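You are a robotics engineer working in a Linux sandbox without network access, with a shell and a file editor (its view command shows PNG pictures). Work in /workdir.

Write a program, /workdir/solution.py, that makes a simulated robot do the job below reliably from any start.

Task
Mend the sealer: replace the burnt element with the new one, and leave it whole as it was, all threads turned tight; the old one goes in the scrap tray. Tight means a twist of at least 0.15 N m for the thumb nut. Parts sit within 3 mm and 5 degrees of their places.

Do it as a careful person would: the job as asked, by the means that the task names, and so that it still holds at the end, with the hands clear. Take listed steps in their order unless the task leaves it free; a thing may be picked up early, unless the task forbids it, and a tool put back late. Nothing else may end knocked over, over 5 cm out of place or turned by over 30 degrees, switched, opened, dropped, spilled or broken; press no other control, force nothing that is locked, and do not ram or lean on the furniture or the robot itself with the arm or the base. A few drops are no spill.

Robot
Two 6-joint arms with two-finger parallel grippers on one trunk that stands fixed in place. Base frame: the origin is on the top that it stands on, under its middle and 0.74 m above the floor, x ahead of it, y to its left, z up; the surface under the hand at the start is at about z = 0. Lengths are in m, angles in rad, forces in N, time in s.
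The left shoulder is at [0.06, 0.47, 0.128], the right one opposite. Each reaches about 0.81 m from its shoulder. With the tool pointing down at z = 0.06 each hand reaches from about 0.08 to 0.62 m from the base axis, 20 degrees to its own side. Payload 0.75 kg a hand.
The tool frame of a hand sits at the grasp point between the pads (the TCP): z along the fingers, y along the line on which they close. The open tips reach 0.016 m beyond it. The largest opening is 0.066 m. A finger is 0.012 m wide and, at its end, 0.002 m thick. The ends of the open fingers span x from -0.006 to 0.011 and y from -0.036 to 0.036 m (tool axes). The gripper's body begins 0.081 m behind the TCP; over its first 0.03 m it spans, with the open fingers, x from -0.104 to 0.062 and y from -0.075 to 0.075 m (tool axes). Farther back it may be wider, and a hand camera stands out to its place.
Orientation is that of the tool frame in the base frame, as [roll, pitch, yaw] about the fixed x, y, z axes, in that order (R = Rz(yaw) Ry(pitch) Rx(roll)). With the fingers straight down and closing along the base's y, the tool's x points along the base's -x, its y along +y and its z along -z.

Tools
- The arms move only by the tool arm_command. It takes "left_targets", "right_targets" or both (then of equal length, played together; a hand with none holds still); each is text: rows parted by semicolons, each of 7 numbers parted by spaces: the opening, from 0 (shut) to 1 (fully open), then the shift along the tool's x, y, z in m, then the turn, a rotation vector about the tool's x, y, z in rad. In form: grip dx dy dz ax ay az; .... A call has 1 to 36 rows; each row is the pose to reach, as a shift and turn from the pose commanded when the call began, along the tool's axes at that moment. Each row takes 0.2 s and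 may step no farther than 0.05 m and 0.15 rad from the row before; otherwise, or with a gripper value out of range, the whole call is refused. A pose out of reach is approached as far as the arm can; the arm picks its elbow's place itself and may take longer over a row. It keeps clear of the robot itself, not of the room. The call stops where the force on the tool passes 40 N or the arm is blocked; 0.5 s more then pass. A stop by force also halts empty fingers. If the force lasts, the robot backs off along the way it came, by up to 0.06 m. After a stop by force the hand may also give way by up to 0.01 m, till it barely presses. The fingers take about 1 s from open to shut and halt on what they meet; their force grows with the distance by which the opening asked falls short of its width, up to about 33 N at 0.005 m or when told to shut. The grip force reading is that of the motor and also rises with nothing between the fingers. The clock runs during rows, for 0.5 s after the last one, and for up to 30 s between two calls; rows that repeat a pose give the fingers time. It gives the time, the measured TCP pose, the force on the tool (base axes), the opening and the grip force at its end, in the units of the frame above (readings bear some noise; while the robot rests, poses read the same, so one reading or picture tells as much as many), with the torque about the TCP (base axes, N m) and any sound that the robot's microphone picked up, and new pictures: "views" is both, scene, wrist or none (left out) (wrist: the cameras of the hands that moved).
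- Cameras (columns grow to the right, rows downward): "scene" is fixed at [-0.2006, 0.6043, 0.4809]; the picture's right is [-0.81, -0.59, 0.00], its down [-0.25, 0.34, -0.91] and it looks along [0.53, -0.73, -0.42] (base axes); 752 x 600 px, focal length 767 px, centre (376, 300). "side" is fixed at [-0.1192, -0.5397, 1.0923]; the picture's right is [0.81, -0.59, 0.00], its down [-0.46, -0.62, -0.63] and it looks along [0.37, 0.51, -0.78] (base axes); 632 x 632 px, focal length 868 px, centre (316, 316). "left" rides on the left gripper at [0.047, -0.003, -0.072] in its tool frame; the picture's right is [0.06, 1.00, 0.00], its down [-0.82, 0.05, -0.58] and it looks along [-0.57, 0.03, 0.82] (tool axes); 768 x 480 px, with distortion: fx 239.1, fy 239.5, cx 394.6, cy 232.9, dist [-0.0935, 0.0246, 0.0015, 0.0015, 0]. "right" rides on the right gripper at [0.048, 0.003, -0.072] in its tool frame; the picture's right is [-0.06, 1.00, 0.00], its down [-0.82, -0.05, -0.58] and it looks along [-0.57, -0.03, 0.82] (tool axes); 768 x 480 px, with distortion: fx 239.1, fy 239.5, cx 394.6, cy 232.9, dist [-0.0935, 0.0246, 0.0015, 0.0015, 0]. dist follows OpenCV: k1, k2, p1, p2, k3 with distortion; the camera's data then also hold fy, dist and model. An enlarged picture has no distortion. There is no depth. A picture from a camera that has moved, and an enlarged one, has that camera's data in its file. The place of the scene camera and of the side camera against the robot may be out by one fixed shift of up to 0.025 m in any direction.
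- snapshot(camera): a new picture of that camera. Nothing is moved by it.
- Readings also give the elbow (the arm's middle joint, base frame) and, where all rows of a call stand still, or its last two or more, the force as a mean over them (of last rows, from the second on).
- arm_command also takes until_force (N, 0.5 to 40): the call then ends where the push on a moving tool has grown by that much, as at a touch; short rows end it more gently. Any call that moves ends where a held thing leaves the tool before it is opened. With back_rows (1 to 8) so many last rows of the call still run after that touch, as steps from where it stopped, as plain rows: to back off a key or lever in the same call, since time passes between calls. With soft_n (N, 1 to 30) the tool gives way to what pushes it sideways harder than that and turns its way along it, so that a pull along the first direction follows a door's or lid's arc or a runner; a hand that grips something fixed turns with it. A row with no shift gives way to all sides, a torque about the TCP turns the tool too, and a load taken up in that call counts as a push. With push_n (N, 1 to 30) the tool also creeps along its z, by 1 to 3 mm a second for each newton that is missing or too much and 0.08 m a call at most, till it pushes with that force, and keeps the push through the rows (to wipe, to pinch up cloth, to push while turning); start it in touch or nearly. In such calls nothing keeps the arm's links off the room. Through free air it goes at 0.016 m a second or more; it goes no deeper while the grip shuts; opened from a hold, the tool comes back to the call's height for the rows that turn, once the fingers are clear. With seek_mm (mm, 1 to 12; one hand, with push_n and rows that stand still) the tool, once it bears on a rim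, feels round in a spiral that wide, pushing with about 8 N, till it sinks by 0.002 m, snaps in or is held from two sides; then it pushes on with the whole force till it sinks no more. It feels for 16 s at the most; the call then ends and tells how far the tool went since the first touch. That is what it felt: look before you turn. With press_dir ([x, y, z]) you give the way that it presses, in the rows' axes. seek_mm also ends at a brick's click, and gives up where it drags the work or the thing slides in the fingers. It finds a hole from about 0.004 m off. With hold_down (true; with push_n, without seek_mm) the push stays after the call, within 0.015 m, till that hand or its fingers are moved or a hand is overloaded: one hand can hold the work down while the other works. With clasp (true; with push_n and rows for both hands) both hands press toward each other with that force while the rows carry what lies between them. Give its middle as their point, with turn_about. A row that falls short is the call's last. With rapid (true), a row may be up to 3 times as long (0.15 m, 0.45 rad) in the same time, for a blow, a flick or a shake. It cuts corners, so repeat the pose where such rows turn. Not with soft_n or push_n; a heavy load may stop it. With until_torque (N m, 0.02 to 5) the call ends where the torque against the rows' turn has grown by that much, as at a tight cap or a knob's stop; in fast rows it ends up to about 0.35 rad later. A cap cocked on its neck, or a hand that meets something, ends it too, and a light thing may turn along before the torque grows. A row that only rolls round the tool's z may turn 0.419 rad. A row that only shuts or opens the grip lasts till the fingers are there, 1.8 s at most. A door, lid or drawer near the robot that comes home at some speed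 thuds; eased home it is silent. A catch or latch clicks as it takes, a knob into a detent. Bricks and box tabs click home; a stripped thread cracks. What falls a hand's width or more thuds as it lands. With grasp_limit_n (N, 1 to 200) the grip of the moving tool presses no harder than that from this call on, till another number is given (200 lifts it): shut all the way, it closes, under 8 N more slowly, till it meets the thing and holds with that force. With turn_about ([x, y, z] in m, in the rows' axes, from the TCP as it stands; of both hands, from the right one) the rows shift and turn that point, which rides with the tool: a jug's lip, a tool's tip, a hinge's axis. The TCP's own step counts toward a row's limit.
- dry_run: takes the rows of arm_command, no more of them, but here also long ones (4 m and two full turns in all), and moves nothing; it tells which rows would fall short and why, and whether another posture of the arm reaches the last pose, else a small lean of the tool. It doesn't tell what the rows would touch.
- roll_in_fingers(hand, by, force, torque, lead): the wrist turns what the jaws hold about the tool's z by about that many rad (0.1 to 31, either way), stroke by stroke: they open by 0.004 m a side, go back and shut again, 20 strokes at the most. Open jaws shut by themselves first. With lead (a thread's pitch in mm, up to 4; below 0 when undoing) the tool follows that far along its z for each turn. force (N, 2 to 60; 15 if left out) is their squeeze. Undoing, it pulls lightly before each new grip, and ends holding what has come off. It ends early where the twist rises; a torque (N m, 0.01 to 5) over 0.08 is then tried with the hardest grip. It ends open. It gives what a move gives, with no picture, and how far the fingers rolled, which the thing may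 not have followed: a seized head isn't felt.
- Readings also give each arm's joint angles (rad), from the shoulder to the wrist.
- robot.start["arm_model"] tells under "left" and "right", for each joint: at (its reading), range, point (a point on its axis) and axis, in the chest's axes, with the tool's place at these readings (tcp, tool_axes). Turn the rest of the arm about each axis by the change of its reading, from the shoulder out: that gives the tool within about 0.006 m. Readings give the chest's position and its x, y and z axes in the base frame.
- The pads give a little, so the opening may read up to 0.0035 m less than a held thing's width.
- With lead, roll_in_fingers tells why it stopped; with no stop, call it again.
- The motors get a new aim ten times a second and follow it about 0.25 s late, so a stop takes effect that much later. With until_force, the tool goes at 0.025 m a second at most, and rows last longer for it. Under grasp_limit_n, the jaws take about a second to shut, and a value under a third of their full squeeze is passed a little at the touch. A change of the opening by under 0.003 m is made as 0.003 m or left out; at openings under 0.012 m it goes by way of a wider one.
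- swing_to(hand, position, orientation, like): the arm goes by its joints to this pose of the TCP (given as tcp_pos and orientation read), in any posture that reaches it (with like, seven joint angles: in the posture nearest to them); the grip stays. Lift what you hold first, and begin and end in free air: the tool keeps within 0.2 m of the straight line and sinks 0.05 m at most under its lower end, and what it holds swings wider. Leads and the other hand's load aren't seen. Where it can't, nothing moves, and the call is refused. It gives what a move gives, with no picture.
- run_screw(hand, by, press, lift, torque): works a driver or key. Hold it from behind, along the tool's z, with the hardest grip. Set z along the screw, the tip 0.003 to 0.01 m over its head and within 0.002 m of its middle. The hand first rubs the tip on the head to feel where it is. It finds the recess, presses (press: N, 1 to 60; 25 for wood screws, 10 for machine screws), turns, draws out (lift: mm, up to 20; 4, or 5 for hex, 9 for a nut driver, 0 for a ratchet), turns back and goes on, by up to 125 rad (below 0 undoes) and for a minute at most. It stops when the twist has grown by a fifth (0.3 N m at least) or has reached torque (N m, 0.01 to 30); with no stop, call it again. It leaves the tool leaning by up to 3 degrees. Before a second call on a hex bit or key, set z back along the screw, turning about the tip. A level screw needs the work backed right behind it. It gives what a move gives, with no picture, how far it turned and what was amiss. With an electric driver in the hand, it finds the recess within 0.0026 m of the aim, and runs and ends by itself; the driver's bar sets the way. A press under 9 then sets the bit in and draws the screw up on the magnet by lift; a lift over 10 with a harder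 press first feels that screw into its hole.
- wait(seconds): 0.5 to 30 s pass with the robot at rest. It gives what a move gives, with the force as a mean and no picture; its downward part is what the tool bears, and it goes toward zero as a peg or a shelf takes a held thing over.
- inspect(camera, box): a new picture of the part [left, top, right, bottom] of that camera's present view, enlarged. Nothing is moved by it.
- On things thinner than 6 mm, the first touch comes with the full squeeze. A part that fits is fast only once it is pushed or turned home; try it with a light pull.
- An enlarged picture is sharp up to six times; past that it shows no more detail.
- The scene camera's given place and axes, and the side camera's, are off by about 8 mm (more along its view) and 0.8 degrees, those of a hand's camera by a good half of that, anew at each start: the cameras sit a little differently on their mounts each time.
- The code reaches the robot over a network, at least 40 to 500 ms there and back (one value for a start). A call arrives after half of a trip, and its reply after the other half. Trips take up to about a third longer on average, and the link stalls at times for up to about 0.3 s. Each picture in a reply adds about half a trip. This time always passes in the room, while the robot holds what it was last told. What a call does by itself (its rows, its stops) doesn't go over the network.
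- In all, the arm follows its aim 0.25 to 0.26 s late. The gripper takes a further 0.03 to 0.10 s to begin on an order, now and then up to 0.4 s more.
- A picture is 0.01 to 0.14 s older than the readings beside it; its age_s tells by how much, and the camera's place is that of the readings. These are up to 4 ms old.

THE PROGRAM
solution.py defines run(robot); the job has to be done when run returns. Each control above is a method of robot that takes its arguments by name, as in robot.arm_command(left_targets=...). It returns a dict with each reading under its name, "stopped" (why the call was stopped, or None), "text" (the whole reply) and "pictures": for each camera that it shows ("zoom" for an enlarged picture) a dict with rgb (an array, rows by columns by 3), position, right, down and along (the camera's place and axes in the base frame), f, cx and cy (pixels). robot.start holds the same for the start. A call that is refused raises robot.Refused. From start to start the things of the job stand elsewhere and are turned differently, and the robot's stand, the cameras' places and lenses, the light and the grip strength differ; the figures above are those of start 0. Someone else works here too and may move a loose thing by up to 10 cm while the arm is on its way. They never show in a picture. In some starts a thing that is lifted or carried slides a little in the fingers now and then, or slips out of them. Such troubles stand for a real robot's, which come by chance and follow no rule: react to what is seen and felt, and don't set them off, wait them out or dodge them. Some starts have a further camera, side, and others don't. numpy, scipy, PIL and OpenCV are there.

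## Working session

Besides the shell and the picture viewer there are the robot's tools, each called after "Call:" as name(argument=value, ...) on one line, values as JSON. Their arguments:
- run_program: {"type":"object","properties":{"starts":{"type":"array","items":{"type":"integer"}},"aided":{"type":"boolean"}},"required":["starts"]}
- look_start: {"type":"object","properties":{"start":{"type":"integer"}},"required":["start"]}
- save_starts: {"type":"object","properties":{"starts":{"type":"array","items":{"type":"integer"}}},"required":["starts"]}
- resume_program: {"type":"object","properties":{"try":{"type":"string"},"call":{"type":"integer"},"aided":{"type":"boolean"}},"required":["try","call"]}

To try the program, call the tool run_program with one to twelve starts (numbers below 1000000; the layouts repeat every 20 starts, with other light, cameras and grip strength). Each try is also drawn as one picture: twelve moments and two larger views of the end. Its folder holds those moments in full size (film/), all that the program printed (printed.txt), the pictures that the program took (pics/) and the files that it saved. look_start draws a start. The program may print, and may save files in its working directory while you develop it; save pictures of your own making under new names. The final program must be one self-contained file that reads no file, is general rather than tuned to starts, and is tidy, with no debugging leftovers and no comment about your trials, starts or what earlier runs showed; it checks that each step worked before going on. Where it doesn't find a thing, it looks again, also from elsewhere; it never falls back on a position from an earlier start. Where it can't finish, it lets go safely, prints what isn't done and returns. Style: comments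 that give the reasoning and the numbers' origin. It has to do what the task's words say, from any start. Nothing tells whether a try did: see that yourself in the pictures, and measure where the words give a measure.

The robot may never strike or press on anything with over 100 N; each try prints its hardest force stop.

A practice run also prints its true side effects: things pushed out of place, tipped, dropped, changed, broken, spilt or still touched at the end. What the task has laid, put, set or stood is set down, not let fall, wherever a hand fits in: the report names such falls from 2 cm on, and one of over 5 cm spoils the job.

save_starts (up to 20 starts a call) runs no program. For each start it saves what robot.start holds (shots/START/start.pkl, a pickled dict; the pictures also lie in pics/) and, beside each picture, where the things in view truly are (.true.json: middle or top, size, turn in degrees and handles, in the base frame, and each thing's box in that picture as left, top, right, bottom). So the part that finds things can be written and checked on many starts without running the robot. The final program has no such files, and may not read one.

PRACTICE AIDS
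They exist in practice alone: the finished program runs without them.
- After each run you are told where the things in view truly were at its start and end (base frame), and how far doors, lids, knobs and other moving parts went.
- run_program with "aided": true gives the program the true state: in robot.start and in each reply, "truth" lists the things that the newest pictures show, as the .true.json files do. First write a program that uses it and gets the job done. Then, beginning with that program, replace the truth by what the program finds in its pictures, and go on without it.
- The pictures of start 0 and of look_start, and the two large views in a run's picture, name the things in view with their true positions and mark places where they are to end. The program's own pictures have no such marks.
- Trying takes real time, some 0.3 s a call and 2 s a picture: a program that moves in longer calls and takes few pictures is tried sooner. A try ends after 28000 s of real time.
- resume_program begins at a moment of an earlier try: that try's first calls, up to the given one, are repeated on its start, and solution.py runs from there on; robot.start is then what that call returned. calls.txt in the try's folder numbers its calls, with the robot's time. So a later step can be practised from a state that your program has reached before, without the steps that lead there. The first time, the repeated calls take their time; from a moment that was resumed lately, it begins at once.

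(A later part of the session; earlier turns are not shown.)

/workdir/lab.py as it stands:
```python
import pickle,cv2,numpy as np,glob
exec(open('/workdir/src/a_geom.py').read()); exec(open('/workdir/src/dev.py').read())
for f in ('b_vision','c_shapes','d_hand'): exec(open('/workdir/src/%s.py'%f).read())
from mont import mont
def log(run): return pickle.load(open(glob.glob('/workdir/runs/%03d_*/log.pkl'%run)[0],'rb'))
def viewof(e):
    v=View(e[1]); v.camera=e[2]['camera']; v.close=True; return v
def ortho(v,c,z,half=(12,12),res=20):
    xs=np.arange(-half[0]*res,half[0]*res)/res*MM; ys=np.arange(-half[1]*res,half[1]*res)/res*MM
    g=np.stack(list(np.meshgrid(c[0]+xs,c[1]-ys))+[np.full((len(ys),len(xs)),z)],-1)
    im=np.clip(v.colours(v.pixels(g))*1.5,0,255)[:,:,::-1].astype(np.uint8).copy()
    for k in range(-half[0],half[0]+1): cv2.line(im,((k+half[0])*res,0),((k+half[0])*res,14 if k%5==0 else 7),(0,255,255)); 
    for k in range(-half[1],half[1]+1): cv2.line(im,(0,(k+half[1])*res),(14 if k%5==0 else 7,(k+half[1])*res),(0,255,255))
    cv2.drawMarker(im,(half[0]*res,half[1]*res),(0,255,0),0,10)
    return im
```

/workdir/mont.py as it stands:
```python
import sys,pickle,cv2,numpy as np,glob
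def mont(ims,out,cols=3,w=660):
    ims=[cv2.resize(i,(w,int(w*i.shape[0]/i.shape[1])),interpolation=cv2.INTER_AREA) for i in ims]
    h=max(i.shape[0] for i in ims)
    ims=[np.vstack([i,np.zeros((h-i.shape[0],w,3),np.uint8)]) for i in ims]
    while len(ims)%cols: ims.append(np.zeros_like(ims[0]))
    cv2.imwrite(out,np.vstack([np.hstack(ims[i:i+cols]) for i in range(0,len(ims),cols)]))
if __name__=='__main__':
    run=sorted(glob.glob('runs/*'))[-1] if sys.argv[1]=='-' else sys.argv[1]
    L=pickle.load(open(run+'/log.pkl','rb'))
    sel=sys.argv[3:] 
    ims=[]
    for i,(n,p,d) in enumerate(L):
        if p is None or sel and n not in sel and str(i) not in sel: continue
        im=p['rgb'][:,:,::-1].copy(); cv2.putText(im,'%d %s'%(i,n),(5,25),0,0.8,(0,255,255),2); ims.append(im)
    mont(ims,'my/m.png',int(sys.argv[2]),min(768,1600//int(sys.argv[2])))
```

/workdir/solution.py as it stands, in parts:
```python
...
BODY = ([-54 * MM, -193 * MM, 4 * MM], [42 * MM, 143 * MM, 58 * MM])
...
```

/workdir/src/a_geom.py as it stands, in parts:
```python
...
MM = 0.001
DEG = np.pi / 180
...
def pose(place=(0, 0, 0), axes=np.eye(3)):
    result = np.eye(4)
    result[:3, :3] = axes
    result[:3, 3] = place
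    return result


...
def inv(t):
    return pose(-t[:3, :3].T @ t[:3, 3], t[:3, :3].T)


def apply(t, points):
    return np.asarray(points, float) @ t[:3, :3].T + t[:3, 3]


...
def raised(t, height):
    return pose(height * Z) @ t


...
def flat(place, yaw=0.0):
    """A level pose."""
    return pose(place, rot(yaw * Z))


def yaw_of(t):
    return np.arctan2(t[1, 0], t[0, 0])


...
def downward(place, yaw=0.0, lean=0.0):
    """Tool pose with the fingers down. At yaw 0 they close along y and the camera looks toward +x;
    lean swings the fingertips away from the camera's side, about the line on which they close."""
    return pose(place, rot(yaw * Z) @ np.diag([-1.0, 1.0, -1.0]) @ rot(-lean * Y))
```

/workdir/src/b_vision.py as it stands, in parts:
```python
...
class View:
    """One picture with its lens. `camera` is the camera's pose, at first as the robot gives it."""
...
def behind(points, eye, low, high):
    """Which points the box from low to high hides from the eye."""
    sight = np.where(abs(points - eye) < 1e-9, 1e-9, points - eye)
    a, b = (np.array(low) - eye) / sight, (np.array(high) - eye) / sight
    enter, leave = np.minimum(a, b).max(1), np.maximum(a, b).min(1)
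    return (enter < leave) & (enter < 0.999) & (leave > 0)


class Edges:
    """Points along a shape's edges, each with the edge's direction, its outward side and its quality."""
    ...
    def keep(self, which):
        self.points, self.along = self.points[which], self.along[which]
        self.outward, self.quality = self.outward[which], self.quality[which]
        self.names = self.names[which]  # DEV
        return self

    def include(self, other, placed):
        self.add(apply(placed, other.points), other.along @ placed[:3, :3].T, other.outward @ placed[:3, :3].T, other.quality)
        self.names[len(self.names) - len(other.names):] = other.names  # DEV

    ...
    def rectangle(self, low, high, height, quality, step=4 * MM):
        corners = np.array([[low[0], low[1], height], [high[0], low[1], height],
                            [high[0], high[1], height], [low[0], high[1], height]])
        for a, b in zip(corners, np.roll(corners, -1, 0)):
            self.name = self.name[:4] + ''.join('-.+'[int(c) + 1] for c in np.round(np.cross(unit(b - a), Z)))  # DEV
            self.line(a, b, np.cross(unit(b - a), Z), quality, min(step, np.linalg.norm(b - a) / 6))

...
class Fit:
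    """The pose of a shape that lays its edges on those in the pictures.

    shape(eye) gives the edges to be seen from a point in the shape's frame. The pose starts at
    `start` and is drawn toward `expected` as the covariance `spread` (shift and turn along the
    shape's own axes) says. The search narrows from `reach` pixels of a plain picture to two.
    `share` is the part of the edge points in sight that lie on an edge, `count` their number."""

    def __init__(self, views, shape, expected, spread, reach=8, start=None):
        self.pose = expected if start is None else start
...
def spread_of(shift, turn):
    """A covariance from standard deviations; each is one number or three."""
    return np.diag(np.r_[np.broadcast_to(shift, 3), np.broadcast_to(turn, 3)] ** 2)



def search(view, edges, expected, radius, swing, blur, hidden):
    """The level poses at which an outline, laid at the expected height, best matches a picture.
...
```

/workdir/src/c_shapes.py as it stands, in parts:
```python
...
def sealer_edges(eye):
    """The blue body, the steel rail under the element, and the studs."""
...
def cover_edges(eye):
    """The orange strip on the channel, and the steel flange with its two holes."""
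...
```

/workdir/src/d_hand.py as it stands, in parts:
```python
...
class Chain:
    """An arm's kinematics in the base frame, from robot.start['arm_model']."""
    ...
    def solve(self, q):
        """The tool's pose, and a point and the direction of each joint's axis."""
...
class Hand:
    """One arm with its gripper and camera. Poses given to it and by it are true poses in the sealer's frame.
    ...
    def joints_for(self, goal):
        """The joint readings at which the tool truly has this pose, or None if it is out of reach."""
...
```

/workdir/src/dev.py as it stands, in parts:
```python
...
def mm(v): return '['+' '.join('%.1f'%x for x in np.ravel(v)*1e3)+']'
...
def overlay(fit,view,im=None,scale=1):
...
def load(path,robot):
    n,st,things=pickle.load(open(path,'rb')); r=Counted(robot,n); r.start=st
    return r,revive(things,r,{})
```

View /workdir/start0/pics/000_scene.png

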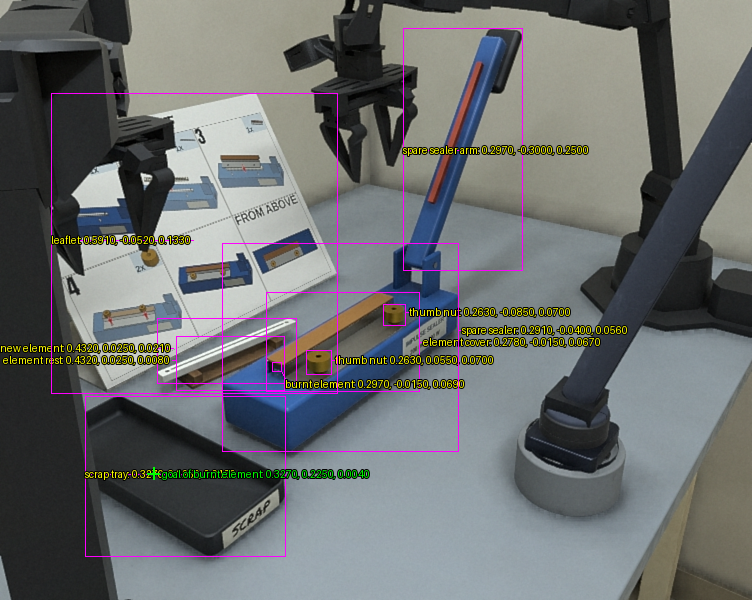

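View /workdir/start0/pics/000_right.png

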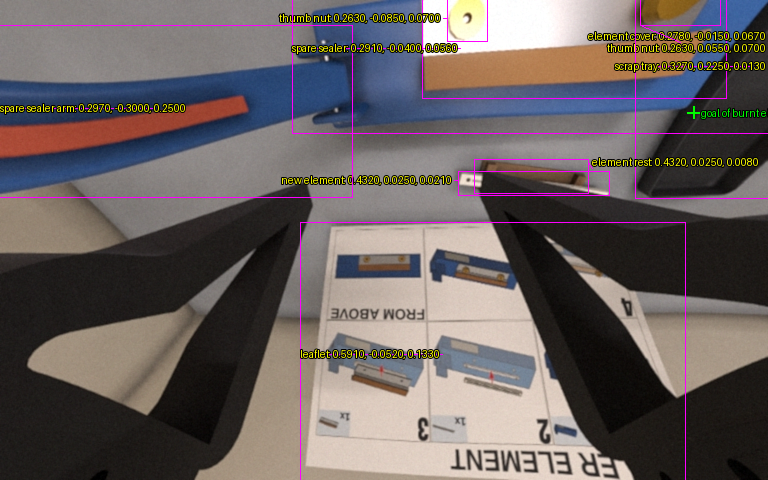

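```bash
cd /workdir; python mont.py runs/012_start3 3 0 3 4 7 10 13 15 17 19; cp my/m.png my/m1.png; python mont.py runs/011_start3 3 0 2 5 8 10 13; cp my/m.png my/m2.png; grep -v settle runs/012_start3/printed.txt | cut -c1-150 | head -40
```

```text
fingers left [0.8 6.6 -2.5][-0.1 0.1 0.3] 0.99
first share 1.00 n 204 reach 30 moved [-3.0 0.0 1.5] [-22.3 101.6 171.6][-1.2 -1.3] gap 0.066
above share 0.98 n 102 reach 24 moved [0.4 0.1 -0.6] [0.7 25.1 121.5][-0.1 0.1] gap 0.03
above share 0.99 n 95 reach 7 moved [-0.0 0.1 0.1] [0.7 24.5 97.6][-0.4 0.5] gap 0.03
at share 0.97 n 89 reach 8 moved [0.2 0.2 -0.1] [1.3 24.6 81.7][-0.1 0.4] gap 0.03
gripped share 0.97 n 73 reach 7 moved [0.3 0.2 -0.0] [0.8 24.8 81.2][-0.2 0.5] gap 0.0131
    truth burnt element [297.0 -65.0 69.0] -90.0 0 [64.0 73.0]
CHECKPOINT burnt call 259
[  9.4 -20.6   1.7]
up share 0.99 n 72 reach 7 moved [0.0 0.1 -0.0] [0.3 24.9 81.3][-0.3 0.5] gap 0.0129
    truth burnt element [297.0 -65.0 69.0] -90.0 0 [64.0 73.0]
[-3.2  8.2 -6.7]
up share 0.99 n 74 reach 7 moved [-0.3 -0.0 0.1] [0.6 24.4 91.8][-0.2 0.2] gap 0.0129
    truth burnt element [297.0 -66.0 79.0] -90.0 0 [74.0 84.0]
[-9.6 20.6 -5.8]
up share 0.91 n 72 reach 7 moved [0.1 0.2 0.2] [0.8 24.5 112.5][0.2 -0.2] gap 0.0129
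    truth burnt element [297.0 -66.0 100.0] -90.0 1 [94.0 105.0]
aside share 1.00 n 39 reach 28 moved [1.4 0.3 -0.6] [7.0 241.0 135.6][0.2 -0.5] gap 0.0129
aside share 0.00 n 0 reach 28 moved [0.0 0.0 0.0] [4.9 241.0 42.2][-0.2 -0.4] gap 0.0129
down share 0.00 n 0 reach 30 moved [0.0 0.0 0.0] [5.4 239.0 29.2][0.0 -0.6] gap 0.0129
    truth burnt element [278.0 174.0 21.0] -180.0 7 [4.0 37.0]
down share 0.00 n 0 reach 30 moved [0.0 0.0 0.0] [3.7 239.4 22.4][-0.1 -0.4] gap 0.0299
    truth burnt element [278.0 174.0 21.0] -180.0 7 [4.0 37.0]
left share 1.00 n 28 reach 18 moved [0.1 -0.0 -0.0] [3.8 241.1 131.7][-0.0 -0.4] gap 0.0299
CHECKPOINT empty call 278
bare share 1.00 n 154 reach 17 moved [0.7 0.3 1.4] [-0.9 -75.9 101.3][-0.1 -0.0] gap 0.066
bare share 1.00 n 82 reach 13 moved [0.0 0.2 0.1] [-1.1 61.3 97.5][-0.2 -0.2] gap 0.066
bare share 0.94 n 50 reach 14 moved [-0.3 0.7 -0.2] [-32.6 80.7 96.9][-0.3 -0.2] gap 0.066
bare share 0.16 n 10 reach 15 moved [0.0 0.0 0.0] [-28.8 -80.4 103.1][0.3 0.5] gap 0.066
bare share 0.17 n 19 reach 20 moved [0.0 0.0 0.0] [-0.6 -41.8 99.1][-0.1 -0.2] gap 0.066
```

View /workdir/my/m1.png

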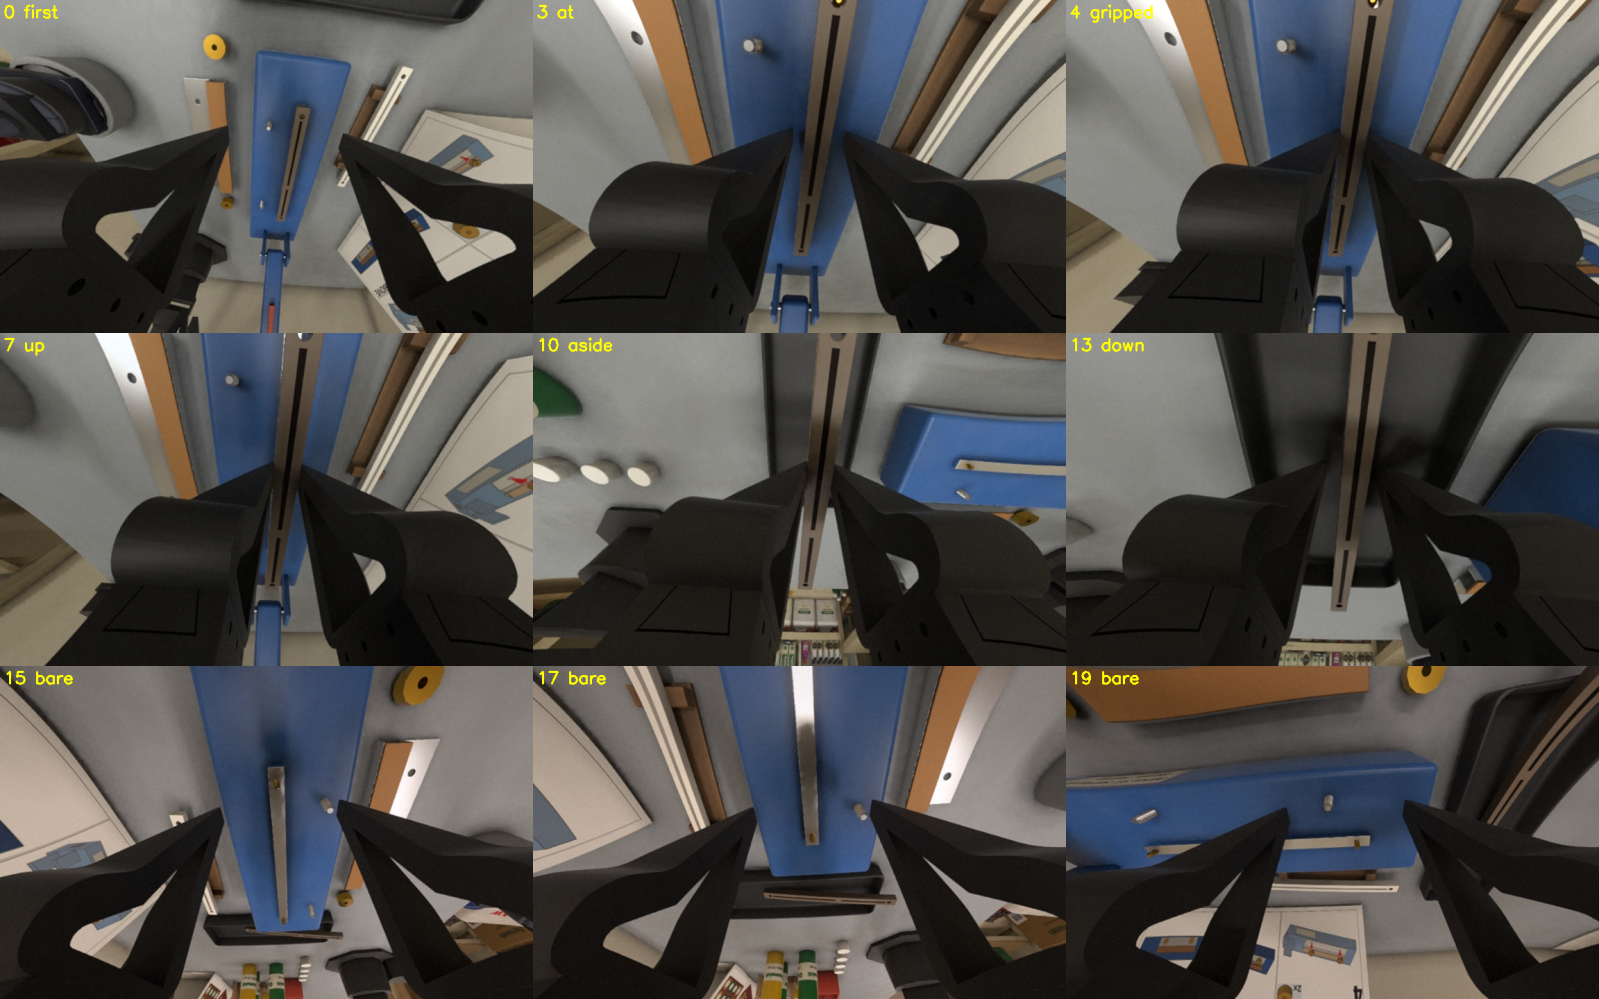

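```bash
cd /workdir; cat > t9.py <<'E'
from lab import *
import json
def truth(s):
    T={}
    for f in glob.glob('shots/%d/pics/*.true.json'%s):
        d=json.load(open(f))
        for t in (d if isinstance(d,list) else d.get('things',d)): T.setdefault(t['name'],t)
    return T
if __name__=='__main__':
    T=truth(0)
    for k,t in T.items(): print(k,{a:b for a,b in t.items() if a not in('name','box')})
    st=pickle.load(open('shots/0/start.pkl','rb')); print(st.keys())
    c=Chain(st,'right'); print(c.points,c.axes,c.range)
E
python t9.py | cut -c1-330
```

```text
new element {'centre': [0.432, 0.025, 0.021], 'size': [0.196, 0.014, 0.009], 'yaw': -100.0, 'tilt': 0, 'foot_top_z': [0.016, 0.025]}
element cover {'centre': [0.278, -0.015, 0.067], 'size': [0.204, 0.062, 0.019], 'yaw': -90.0, 'tilt': 0, 'foot_top_z': [0.058, 0.077]}
thumb nut {'centre': [0.263, 0.055, 0.07], 'size': [0.026, 0.026, 0.018], 'yaw': -90.0, 'tilt': 0, 'foot_top_z': [0.061, 0.079]}
burnt element {'centre': [0.297, -0.015, 0.069], 'size': [0.196, 0.014, 0.009], 'yaw': -90.0, 'tilt': 0, 'foot_top_z': [0.064, 0.073]}
scrap {'top': [0.327, 0.225, 0.004], 'size': [0.094, 0.244], 'yaw': -90.0}
spare sealer arm {'centre': [0.297, -0.3, 0.25], 'handles': [[0.297, -0.372, 0.327]], 'moves': 'turns', 'axis': [1.0, 0.0, 0.0], 'pivot': [0.297, -0.188, 0.098], 'now': 125.0, 'shut_open': [0.0, 125.0]}
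spare sealer {'centre': [0.291, -0.04, 0.056], 'size': [0.336, 0.096, 0.112], 'yaw': -90.0, 'tilt': 0, 'foot_top_z': [0.0, 0.112]}
scrap tray {'centre': [0.327, 0.225, 0.013], 'size': [0.1, 0.25, 0.025], 'yaw': -90.0, 'tilt': 0, 'foot_top_z': [0.0, 0.025]}
element rest {'centre': [0.432, 0.025, 0.008], 'size': [0.14, 0.04, 0.016], 'yaw': -100.0, 'tilt': 0, 'foot_top_z': [0.0, 0.016]}
leaflet {'centre': [0.591, -0.052, 0.133], 'size': [0.42, 0.193, 0.265], 'yaw': -91.0, 'tilt': 0, 'foot_top_z': [0.0, 0.265]}
bottle cap {'centre': [0.237, 0.455, 0.011], 'size': [0.029, 0.029, 0.022], 'yaw': 90.0, 'tilt': 0, 'foot_top_z': [0.0, 0.022]}
refill bottle {'centre': [0.327, 0.515, 0.07], 'size': [0.046, 0.046, 0.139], 'yaw': -168.0, 'tilt': 0, 'foot_top_z': [0.0, 0.139]}
dict_keys(['stopped', 'text', 'time', 'left_tcp_pos', 'left_orientation', 'left_wrist_force', 'left_ft_torque', 'left_finger_gap', 'left_grip_force', 'left_joint angles', 'left_elbow', 'right_tcp_pos', 'right_orientation', 'right_wrist_force', 'right_ft_torque', 'right_finger_gap', 'right_grip_force', 'right_joint angles', 'righ
[[ 0.06   -0.4701  0.0801]
 [ 0.06   -0.4701  0.1281]
 [ 0.1445 -0.3633  0.402 ]
 [ 0.2678 -0.2076  0.4253]
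 [ 0.3295 -0.1297  0.4369]
 [ 0.3278 -0.131   0.3322]] [[ 0.      0.      1.    ]
 [-0.784   0.6208  0.    ]
 [-0.784   0.6208  0.    ]
 [ 0.6165  0.7787  0.1164]
 [-0.7844  0.6203  0.0051]
 [-0.0158 -0.0118 -0.9998]] [[-3.0543  3.0543]
 [-1.8151  1.2217]
 [ 0.0349  3.1067]
 [-3.0543  3.0543]
 [-1.8326  2.1991]
 [-3.0543  3.0543]]
```

```bash
cd /workdir; cat > t10.py <<'E'
from t9 import *
class Rb: pass
def seg(a,b,n=25): return a+(b-a)*np.linspace(0,1,n)[:,None]
def clearance(h,S,goal):
    q=h.joints_for(goal)
    if q is None: return None
    tool,p,ax=h.chain.solve(q); p=apply(inv(S),p)
    arm=np.r_[seg(np.array([0,-.173,.098]),np.array([0,-.345,.344])),[[0,-.365,.33]]]
    el=p[2]+ (p[3]-p[2]) - ((p[3]-p[2])@ax[3])*ax[3]
    d=[np.linalg.norm(seg(a,b)[:,None]-arm[None],axis=-1).min() for a,b in ((p[1],p[2]),(el,p[4]),(p[4],goal[:3,3]))]
    return int(min(d)*1e3), round(q[2],2)
for s in range(20):
    T=truth(s); c=np.array(T['element cover']['centre']); S=pose([c[0]+.019,c[1],0]); r=Rb(); r.start=pickle.load(open('shots/%d/start.pkl'%s,'rb'))
    R=Hand(r,'right',S); L=Hand(r,'left',S); e=T['new element']; yaw=(e['yaw']+90+90)%180-90
    E=flat(np.array(e['centre'])-S[:3,3]+[0,0,.004],yaw*DEG)
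    out=[]
    for h,sg in ((R,1),(R,-1),(L,-1)):
        g=E@downward([0,-sg*.04,.01],sg*90*DEG)
        out.append([clearance(h,S,raised(g,z)) for z in (0,.1)])
    print(s,mm(S[:2,3]),mm(E[:2,3]),yaw,'R+',out[0],'L',out[2],'seatR',clearance(R,S,downward([0,-.04,.083],90*DEG)),'seatL',clearance(L,S,downward([0,.04,.083],-90*DEG)))
E
python t10.py | sed 's/np.float64//g'
```

```text
0 [297.0 -15.0] [135.0 40.0] -10.0 R+ [(65, (0.6)), None] L [(289, (0.93)), (291, (0.62))] seatR (133, (1.38)) seatL (212, (1.23))
1 [297.0 -65.0] [139.0 -124.0] 31.0 R+ [(59, (1.51)), (77, (1.33))] L [None, None] seatR (133, (1.6)) seatL (213, (0.89))
2 [297.0 -65.0] [113.0 -35.0] 1.0 R+ [(100, (1.44)), (115, (1.25))] L [None, None] seatR (133, (1.6)) seatL (213, (0.88))
3 [297.0 -65.0] [111.0 50.0] -5.0 R+ [(111, (1.06)), (116, (0.81))] L [(286, (0.82)), (289, (0.37))] seatR (133, (1.6)) seatL (213, (0.89))
4 [297.0 -65.0] [121.0 -42.0] -7.0 R+ [(97, (1.45)), (113, (1.26))] L [None, None] seatR (133, (1.6)) seatL (212, (0.89))
5 [297.0 -65.0] [169.0 31.0] -3.0 R+ [(76, (0.83)), (71, (0.41))] L [None, None] seatR (133, (1.6)) seatL (212, (0.88))
6 [297.0 -65.0] [115.0 -82.0] -22.0 R+ [(89, (1.64)), (110, (1.47))] L [None, None] seatR (133, (1.6)) seatL (212, (0.88))
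7 [297.0 -65.0] [168.0 -37.0] 1.0 R+ [(77, (1.19)), (87, (0.97))] L [None, None] seatR (133, (1.61)) seatL (213, (0.88))
8 [297.0 -65.0] [148.0 -62.0] -5.0 R+ [(81, (1.4)), (97, (1.21))] L [None, None] seatR (133, (1.6)) seatL (212, (0.88))
9 [247.0 -65.0] [125.0 -84.0] 6.0 R+ [(79, (1.73)), (92, (1.56))] L [None, None] seatR (133, (1.72)) seatL (212, (1.05))
10 [297.0 -65.0] [126.0 41.0] 13.0 R+ [(96, (0.97)), (98, (0.67))] L [(278, (0.71)), None] seatR (133, (1.6)) seatL (213, (0.89))
11 [297.0 -15.0] [87.0 59.0] -4.0 R+ [(95, (0.76)), None] L [(286, (1.29)), (288, (1.09))] seatR (133, (1.38)) seatL (212, (1.23))
12 [297.0 -65.0] [111.0 -24.0] -5.0 R+ [(106, (1.42)), (120, (1.23))] L [None, None] seatR (133, (1.6)) seatL (213, (0.88))
13 [297.0 -65.0] [129.0 28.0] 19.0 R+ [(93, (1.0)), (96, (0.72))] L [(265, (0.54)), None] seatR (133, (1.6)) seatL (212, (0.88))
14 [297.0 -15.0] [90.0 -80.0] -6.0 R+ [(75, (1.52)), (95, (1.34))] L [None, None] seatR (133, (1.38)) seatL (213, (1.23))
15 [297.0 -65.0] [161.0 21.0] -1.0 R+ [(82, (0.94)), (84, (0.64))] L [None, None] seatR (133, (1.6)) seatL (213, (0.89))
16 [297.0 -65.0] [125.0 -92.0] -16.0 R+ [(81, (1.62)), (102, (1.45))] L [None, None] seatR (133, (1.6)) seatL (213, (0.89))
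17 [247.0 -65.0] [89.0 55.0] 4.0 R+ [(99, (1.3)), (105, (1.1))] L [(281, (1.22)), (283, (1.0))] seatR (133, (1.72)) seatL (212, (1.05))
18 [297.0 -65.0] [142.0 -98.0] -27.0 R+ [(77, (1.59)), (97, (1.42))] L [None, None] seatR (133, (1.6)) seatL (212, (0.88))
19 [297.0 -65.0] [99.0 -71.0] 14.0 R+ [(91, (1.58)), (110, (1.4))] L [None, None] seatR (133, (1.6)) seatL (212, (0.88))
```

```bash
cd /workdir; cat > t11.py <<'E'
from t9 import *
import time
def body_top():
    e=Edges(); e.rectangle(BODY[0],BODY[1],0,blue); return e
CV=flat([0,0,.077])
def whole(eye):
    e=sealer_edges(eye)
    for b in (CHANNEL,FLANGE): e.keep(~behind(e.points-CV[:3,3],eye-CV[:3,3],b[0]-MM,b[1]+15*MM*Z))
    e.include(cover_edges(eye-CV[:3,3]),CV); return e
ims=[]
for s in range(20):
    T=truth(s); c=np.array(T['element cover']['centre']); S=pose([c[0]+.019,c[1],0]); st=pickle.load(open('shots/%d/start.pkl'%s,'rb'))
    out=[]
    for cam in ('scene','side','right','left'):
        if cam not in st['pictures']: continue
        v=View(st['pictures'][cam]); t=time.time()
        c=search(v,body_top(),flat([.3,0,.05]),.2,40*DEG,7*MM,lambda p:np.zeros(len(p),bool))
        fits=[Fit([v],whole,raised(p,-.05),spread_of([.02,.02,.01],[.015,.015,.1]),16) for p in c]
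        f=max(fits,key=lambda f:f.count); out.append('%s %d %.2f %d %s%.0f'%(cam,fits.index(f),f.share,f.count,mm((inv(S)@f.pose)[:3,3]),np.degrees(yaw_of(f.pose))))
        if cam=='scene' and s<6: ims.append(overlay(f,v))
    print(s,' | '.join(out),'%.1fs'%(time.time()-t))
mont(ims,'my/m.png',3,520)
E
python t11.py
```

```text
0 scene 0 0.37 103 [-43.5 19.2 -2.7]0 | side 0 0.82 281 [8.7 21.8 -3.0]-0 | right 1 0.78 212 [-21.9 19.3 5.9]1 | left 0 1.00 127 [-16.1 -2.5 7.0]-2 0.2s
1 scene 0 0.74 201 [20.5 -14.6 -3.5]0 | side 0 0.82 281 [2.9 1.5 -1.6]-0 | right 0 0.88 364 [-10.3 11.5 -4.7]4 | left 0 0.88 319 [-16.9 -14.2 3.2]-4 0.2s
2 scene 1 0.77 206 [-1.9 4.4 2.7]-0 | side 0 0.86 310 [9.0 21.5 -5.7]-0 | right 1 0.89 375 [15.0 -12.6 -9.7]-0 | left 0 0.93 288 [7.7 -4.7 0.2]2 0.2s
3 scene 2 0.26 71 [-28.3 7.8 0.4]1 | side 3 0.75 214 [21.3 -11.9 2.8]1 | right 0 0.88 372 [6.3 14.9 10.3]-1 | left 0 0.88 299 [3.6 14.1 -2.7]-2 0.2s
4 scene 3 0.29 81 [-51.2 26.1 2.4]-0 | side 0 0.87 296 [-11.5 7.1 -5.0]-0 | right 0 0.86 310 [11.2 12.7 1.1]-3 | left 0 0.98 198 [-19.8 -2.2 1.7]-3 0.2s
5 scene 2 0.74 206 [3.6 0.2 10.2]-0 | side 0 0.77 262 [-21.3 8.7 9.2]1 | right 0 0.90 379 [2.9 14.0 -6.9]-1 | left 0 0.90 271 [-5.1 -1.3 -5.5]-1 0.2s
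6 scene 2 0.76 214 [23.2 17.1 10.9]1 | side 0 0.88 373 [24.1 0.3 0.6]0 | right 0 0.89 375 [-3.8 -15.3 -3.0]3 | left 0 0.92 311 [12.3 -0.6 -6.7]2 0.2s
7 scene 1 0.29 77 [-51.2 -19.8 0.7]3 | side 2 0.87 368 [19.9 6.3 3.4]-0 | right 0 0.88 371 [10.5 -2.1 -6.0]-1 | left 0 0.92 260 [-8.9 -5.7 -1.9]-2 0.2s
8 scene 0 0.44 146 [7.9 61.5 10.2]1 | side 1 0.87 298 [-18.6 14.2 3.2]0 | right 0 0.87 367 [17.2 -13.5 -6.5]-2 | left 0 0.90 244 [-1.1 1.8 -9.7]-1 0.2s
9 scene 3 0.76 212 [4.2 15.8 12.6]-0 | side 1 0.18 52 [-20.5 15.1 -1.2]-4 | right 0 0.90 213 [-9.6 3.6 -0.1]1 | left 0 0.98 134 [24.5 -11.7 -17.6]6 0.2s
10 scene 2 0.16 46 [57.2 49.3 1.3]13 | side 0 0.83 237 [-15.5 1.6 2.8]-0 | right 0 0.88 372 [2.8 -18.4 -7.5]2 | left 0 0.85 290 [11.8 -6.1 5.3]1 0.2s
11 scene 0 0.35 98 [-63.0 28.1 11.2]1 | side 0 0.72 203 [-1.1 -25.0 4.9]0 | right 0 0.87 317 [4.3 -5.4 -3.1]0 | left 0 0.93 365 [-10.1 -2.1 -2.1]-4 0.2s
12 scene 2 0.65 184 [-14.8 24.2 7.5]-0 | side 0 0.80 274 [-9.6 13.1 5.8]-0 | right 0 0.94 202 [-3.6 3.8 -0.1]1 | left 0 0.89 196 [-4.5 -23.7 14.9]-2 0.2s
13 scene 1 0.82 339 [8.1 6.9 2.9]0 | side 2 0.83 283 [2.4 15.6 -4.1]-0 | right 0 0.89 374 [1.5 7.7 -4.7]-2 | left 0 0.91 235 [-3.0 -1.2 1.7]-1 0.2s
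14 scene 2 0.83 345 [-14.2 -18.7 10.0]-0 | side 1 0.87 297 [-6.7 -12.2 4.5]-0 | right 2 0.54 149 [-27.8 6.5 -1.2]-0 | left 1 0.92 389 [24.2 7.8 -18.9]1 0.2s
15 scene 3 0.73 201 [-6.4 -11.5 -3.3]-0 | side 0 0.87 295 [-7.7 -4.6 3.8]0 | right 0 0.89 373 [3.8 12.5 -0.0]2 | left 0 0.89 261 [-10.9 8.4 -4.2]0 0.2s
16 scene 3 0.72 201 [-26.1 1.6 -9.3]0 | side 0 0.86 294 [-13.3 3.8 8.2]-0 | right 0 0.87 367 [16.2 -23.1 -13.3]2 | left 0 0.90 267 [-1.2 5.9 -6.9]-3 0.2s
17 scene 3 0.74 209 [5.9 -6.2 -1.1]0 | side 0 0.82 281 [-3.4 -19.5 -3.0]0 | right 3 0.12 45 [178.4 -71.0 -0.5]9 | left 0 1.00 114 [-3.7 -13.9 8.2]-1 0.2s
18 scene 2 0.80 266 [22.5 12.9 -2.3]1 | side 0 0.88 299 [10.3 -0.5 3.7]-0 | right 0 0.89 376 [-17.4 -7.4 -6.6]2 | left 0 0.90 279 [0.9 -5.2 -4.2]0 0.2s
19 scene 0 0.88 318 [12.8 -21.6 -1.0]0 | side 0 0.87 297 [8.5 -6.3 5.5]0 | right 0 0.89 375 [1.0 9.9 -0.5]1 | left 1 0.93 221 [-7.7 -8.7 9.3]-0 0.2s
```

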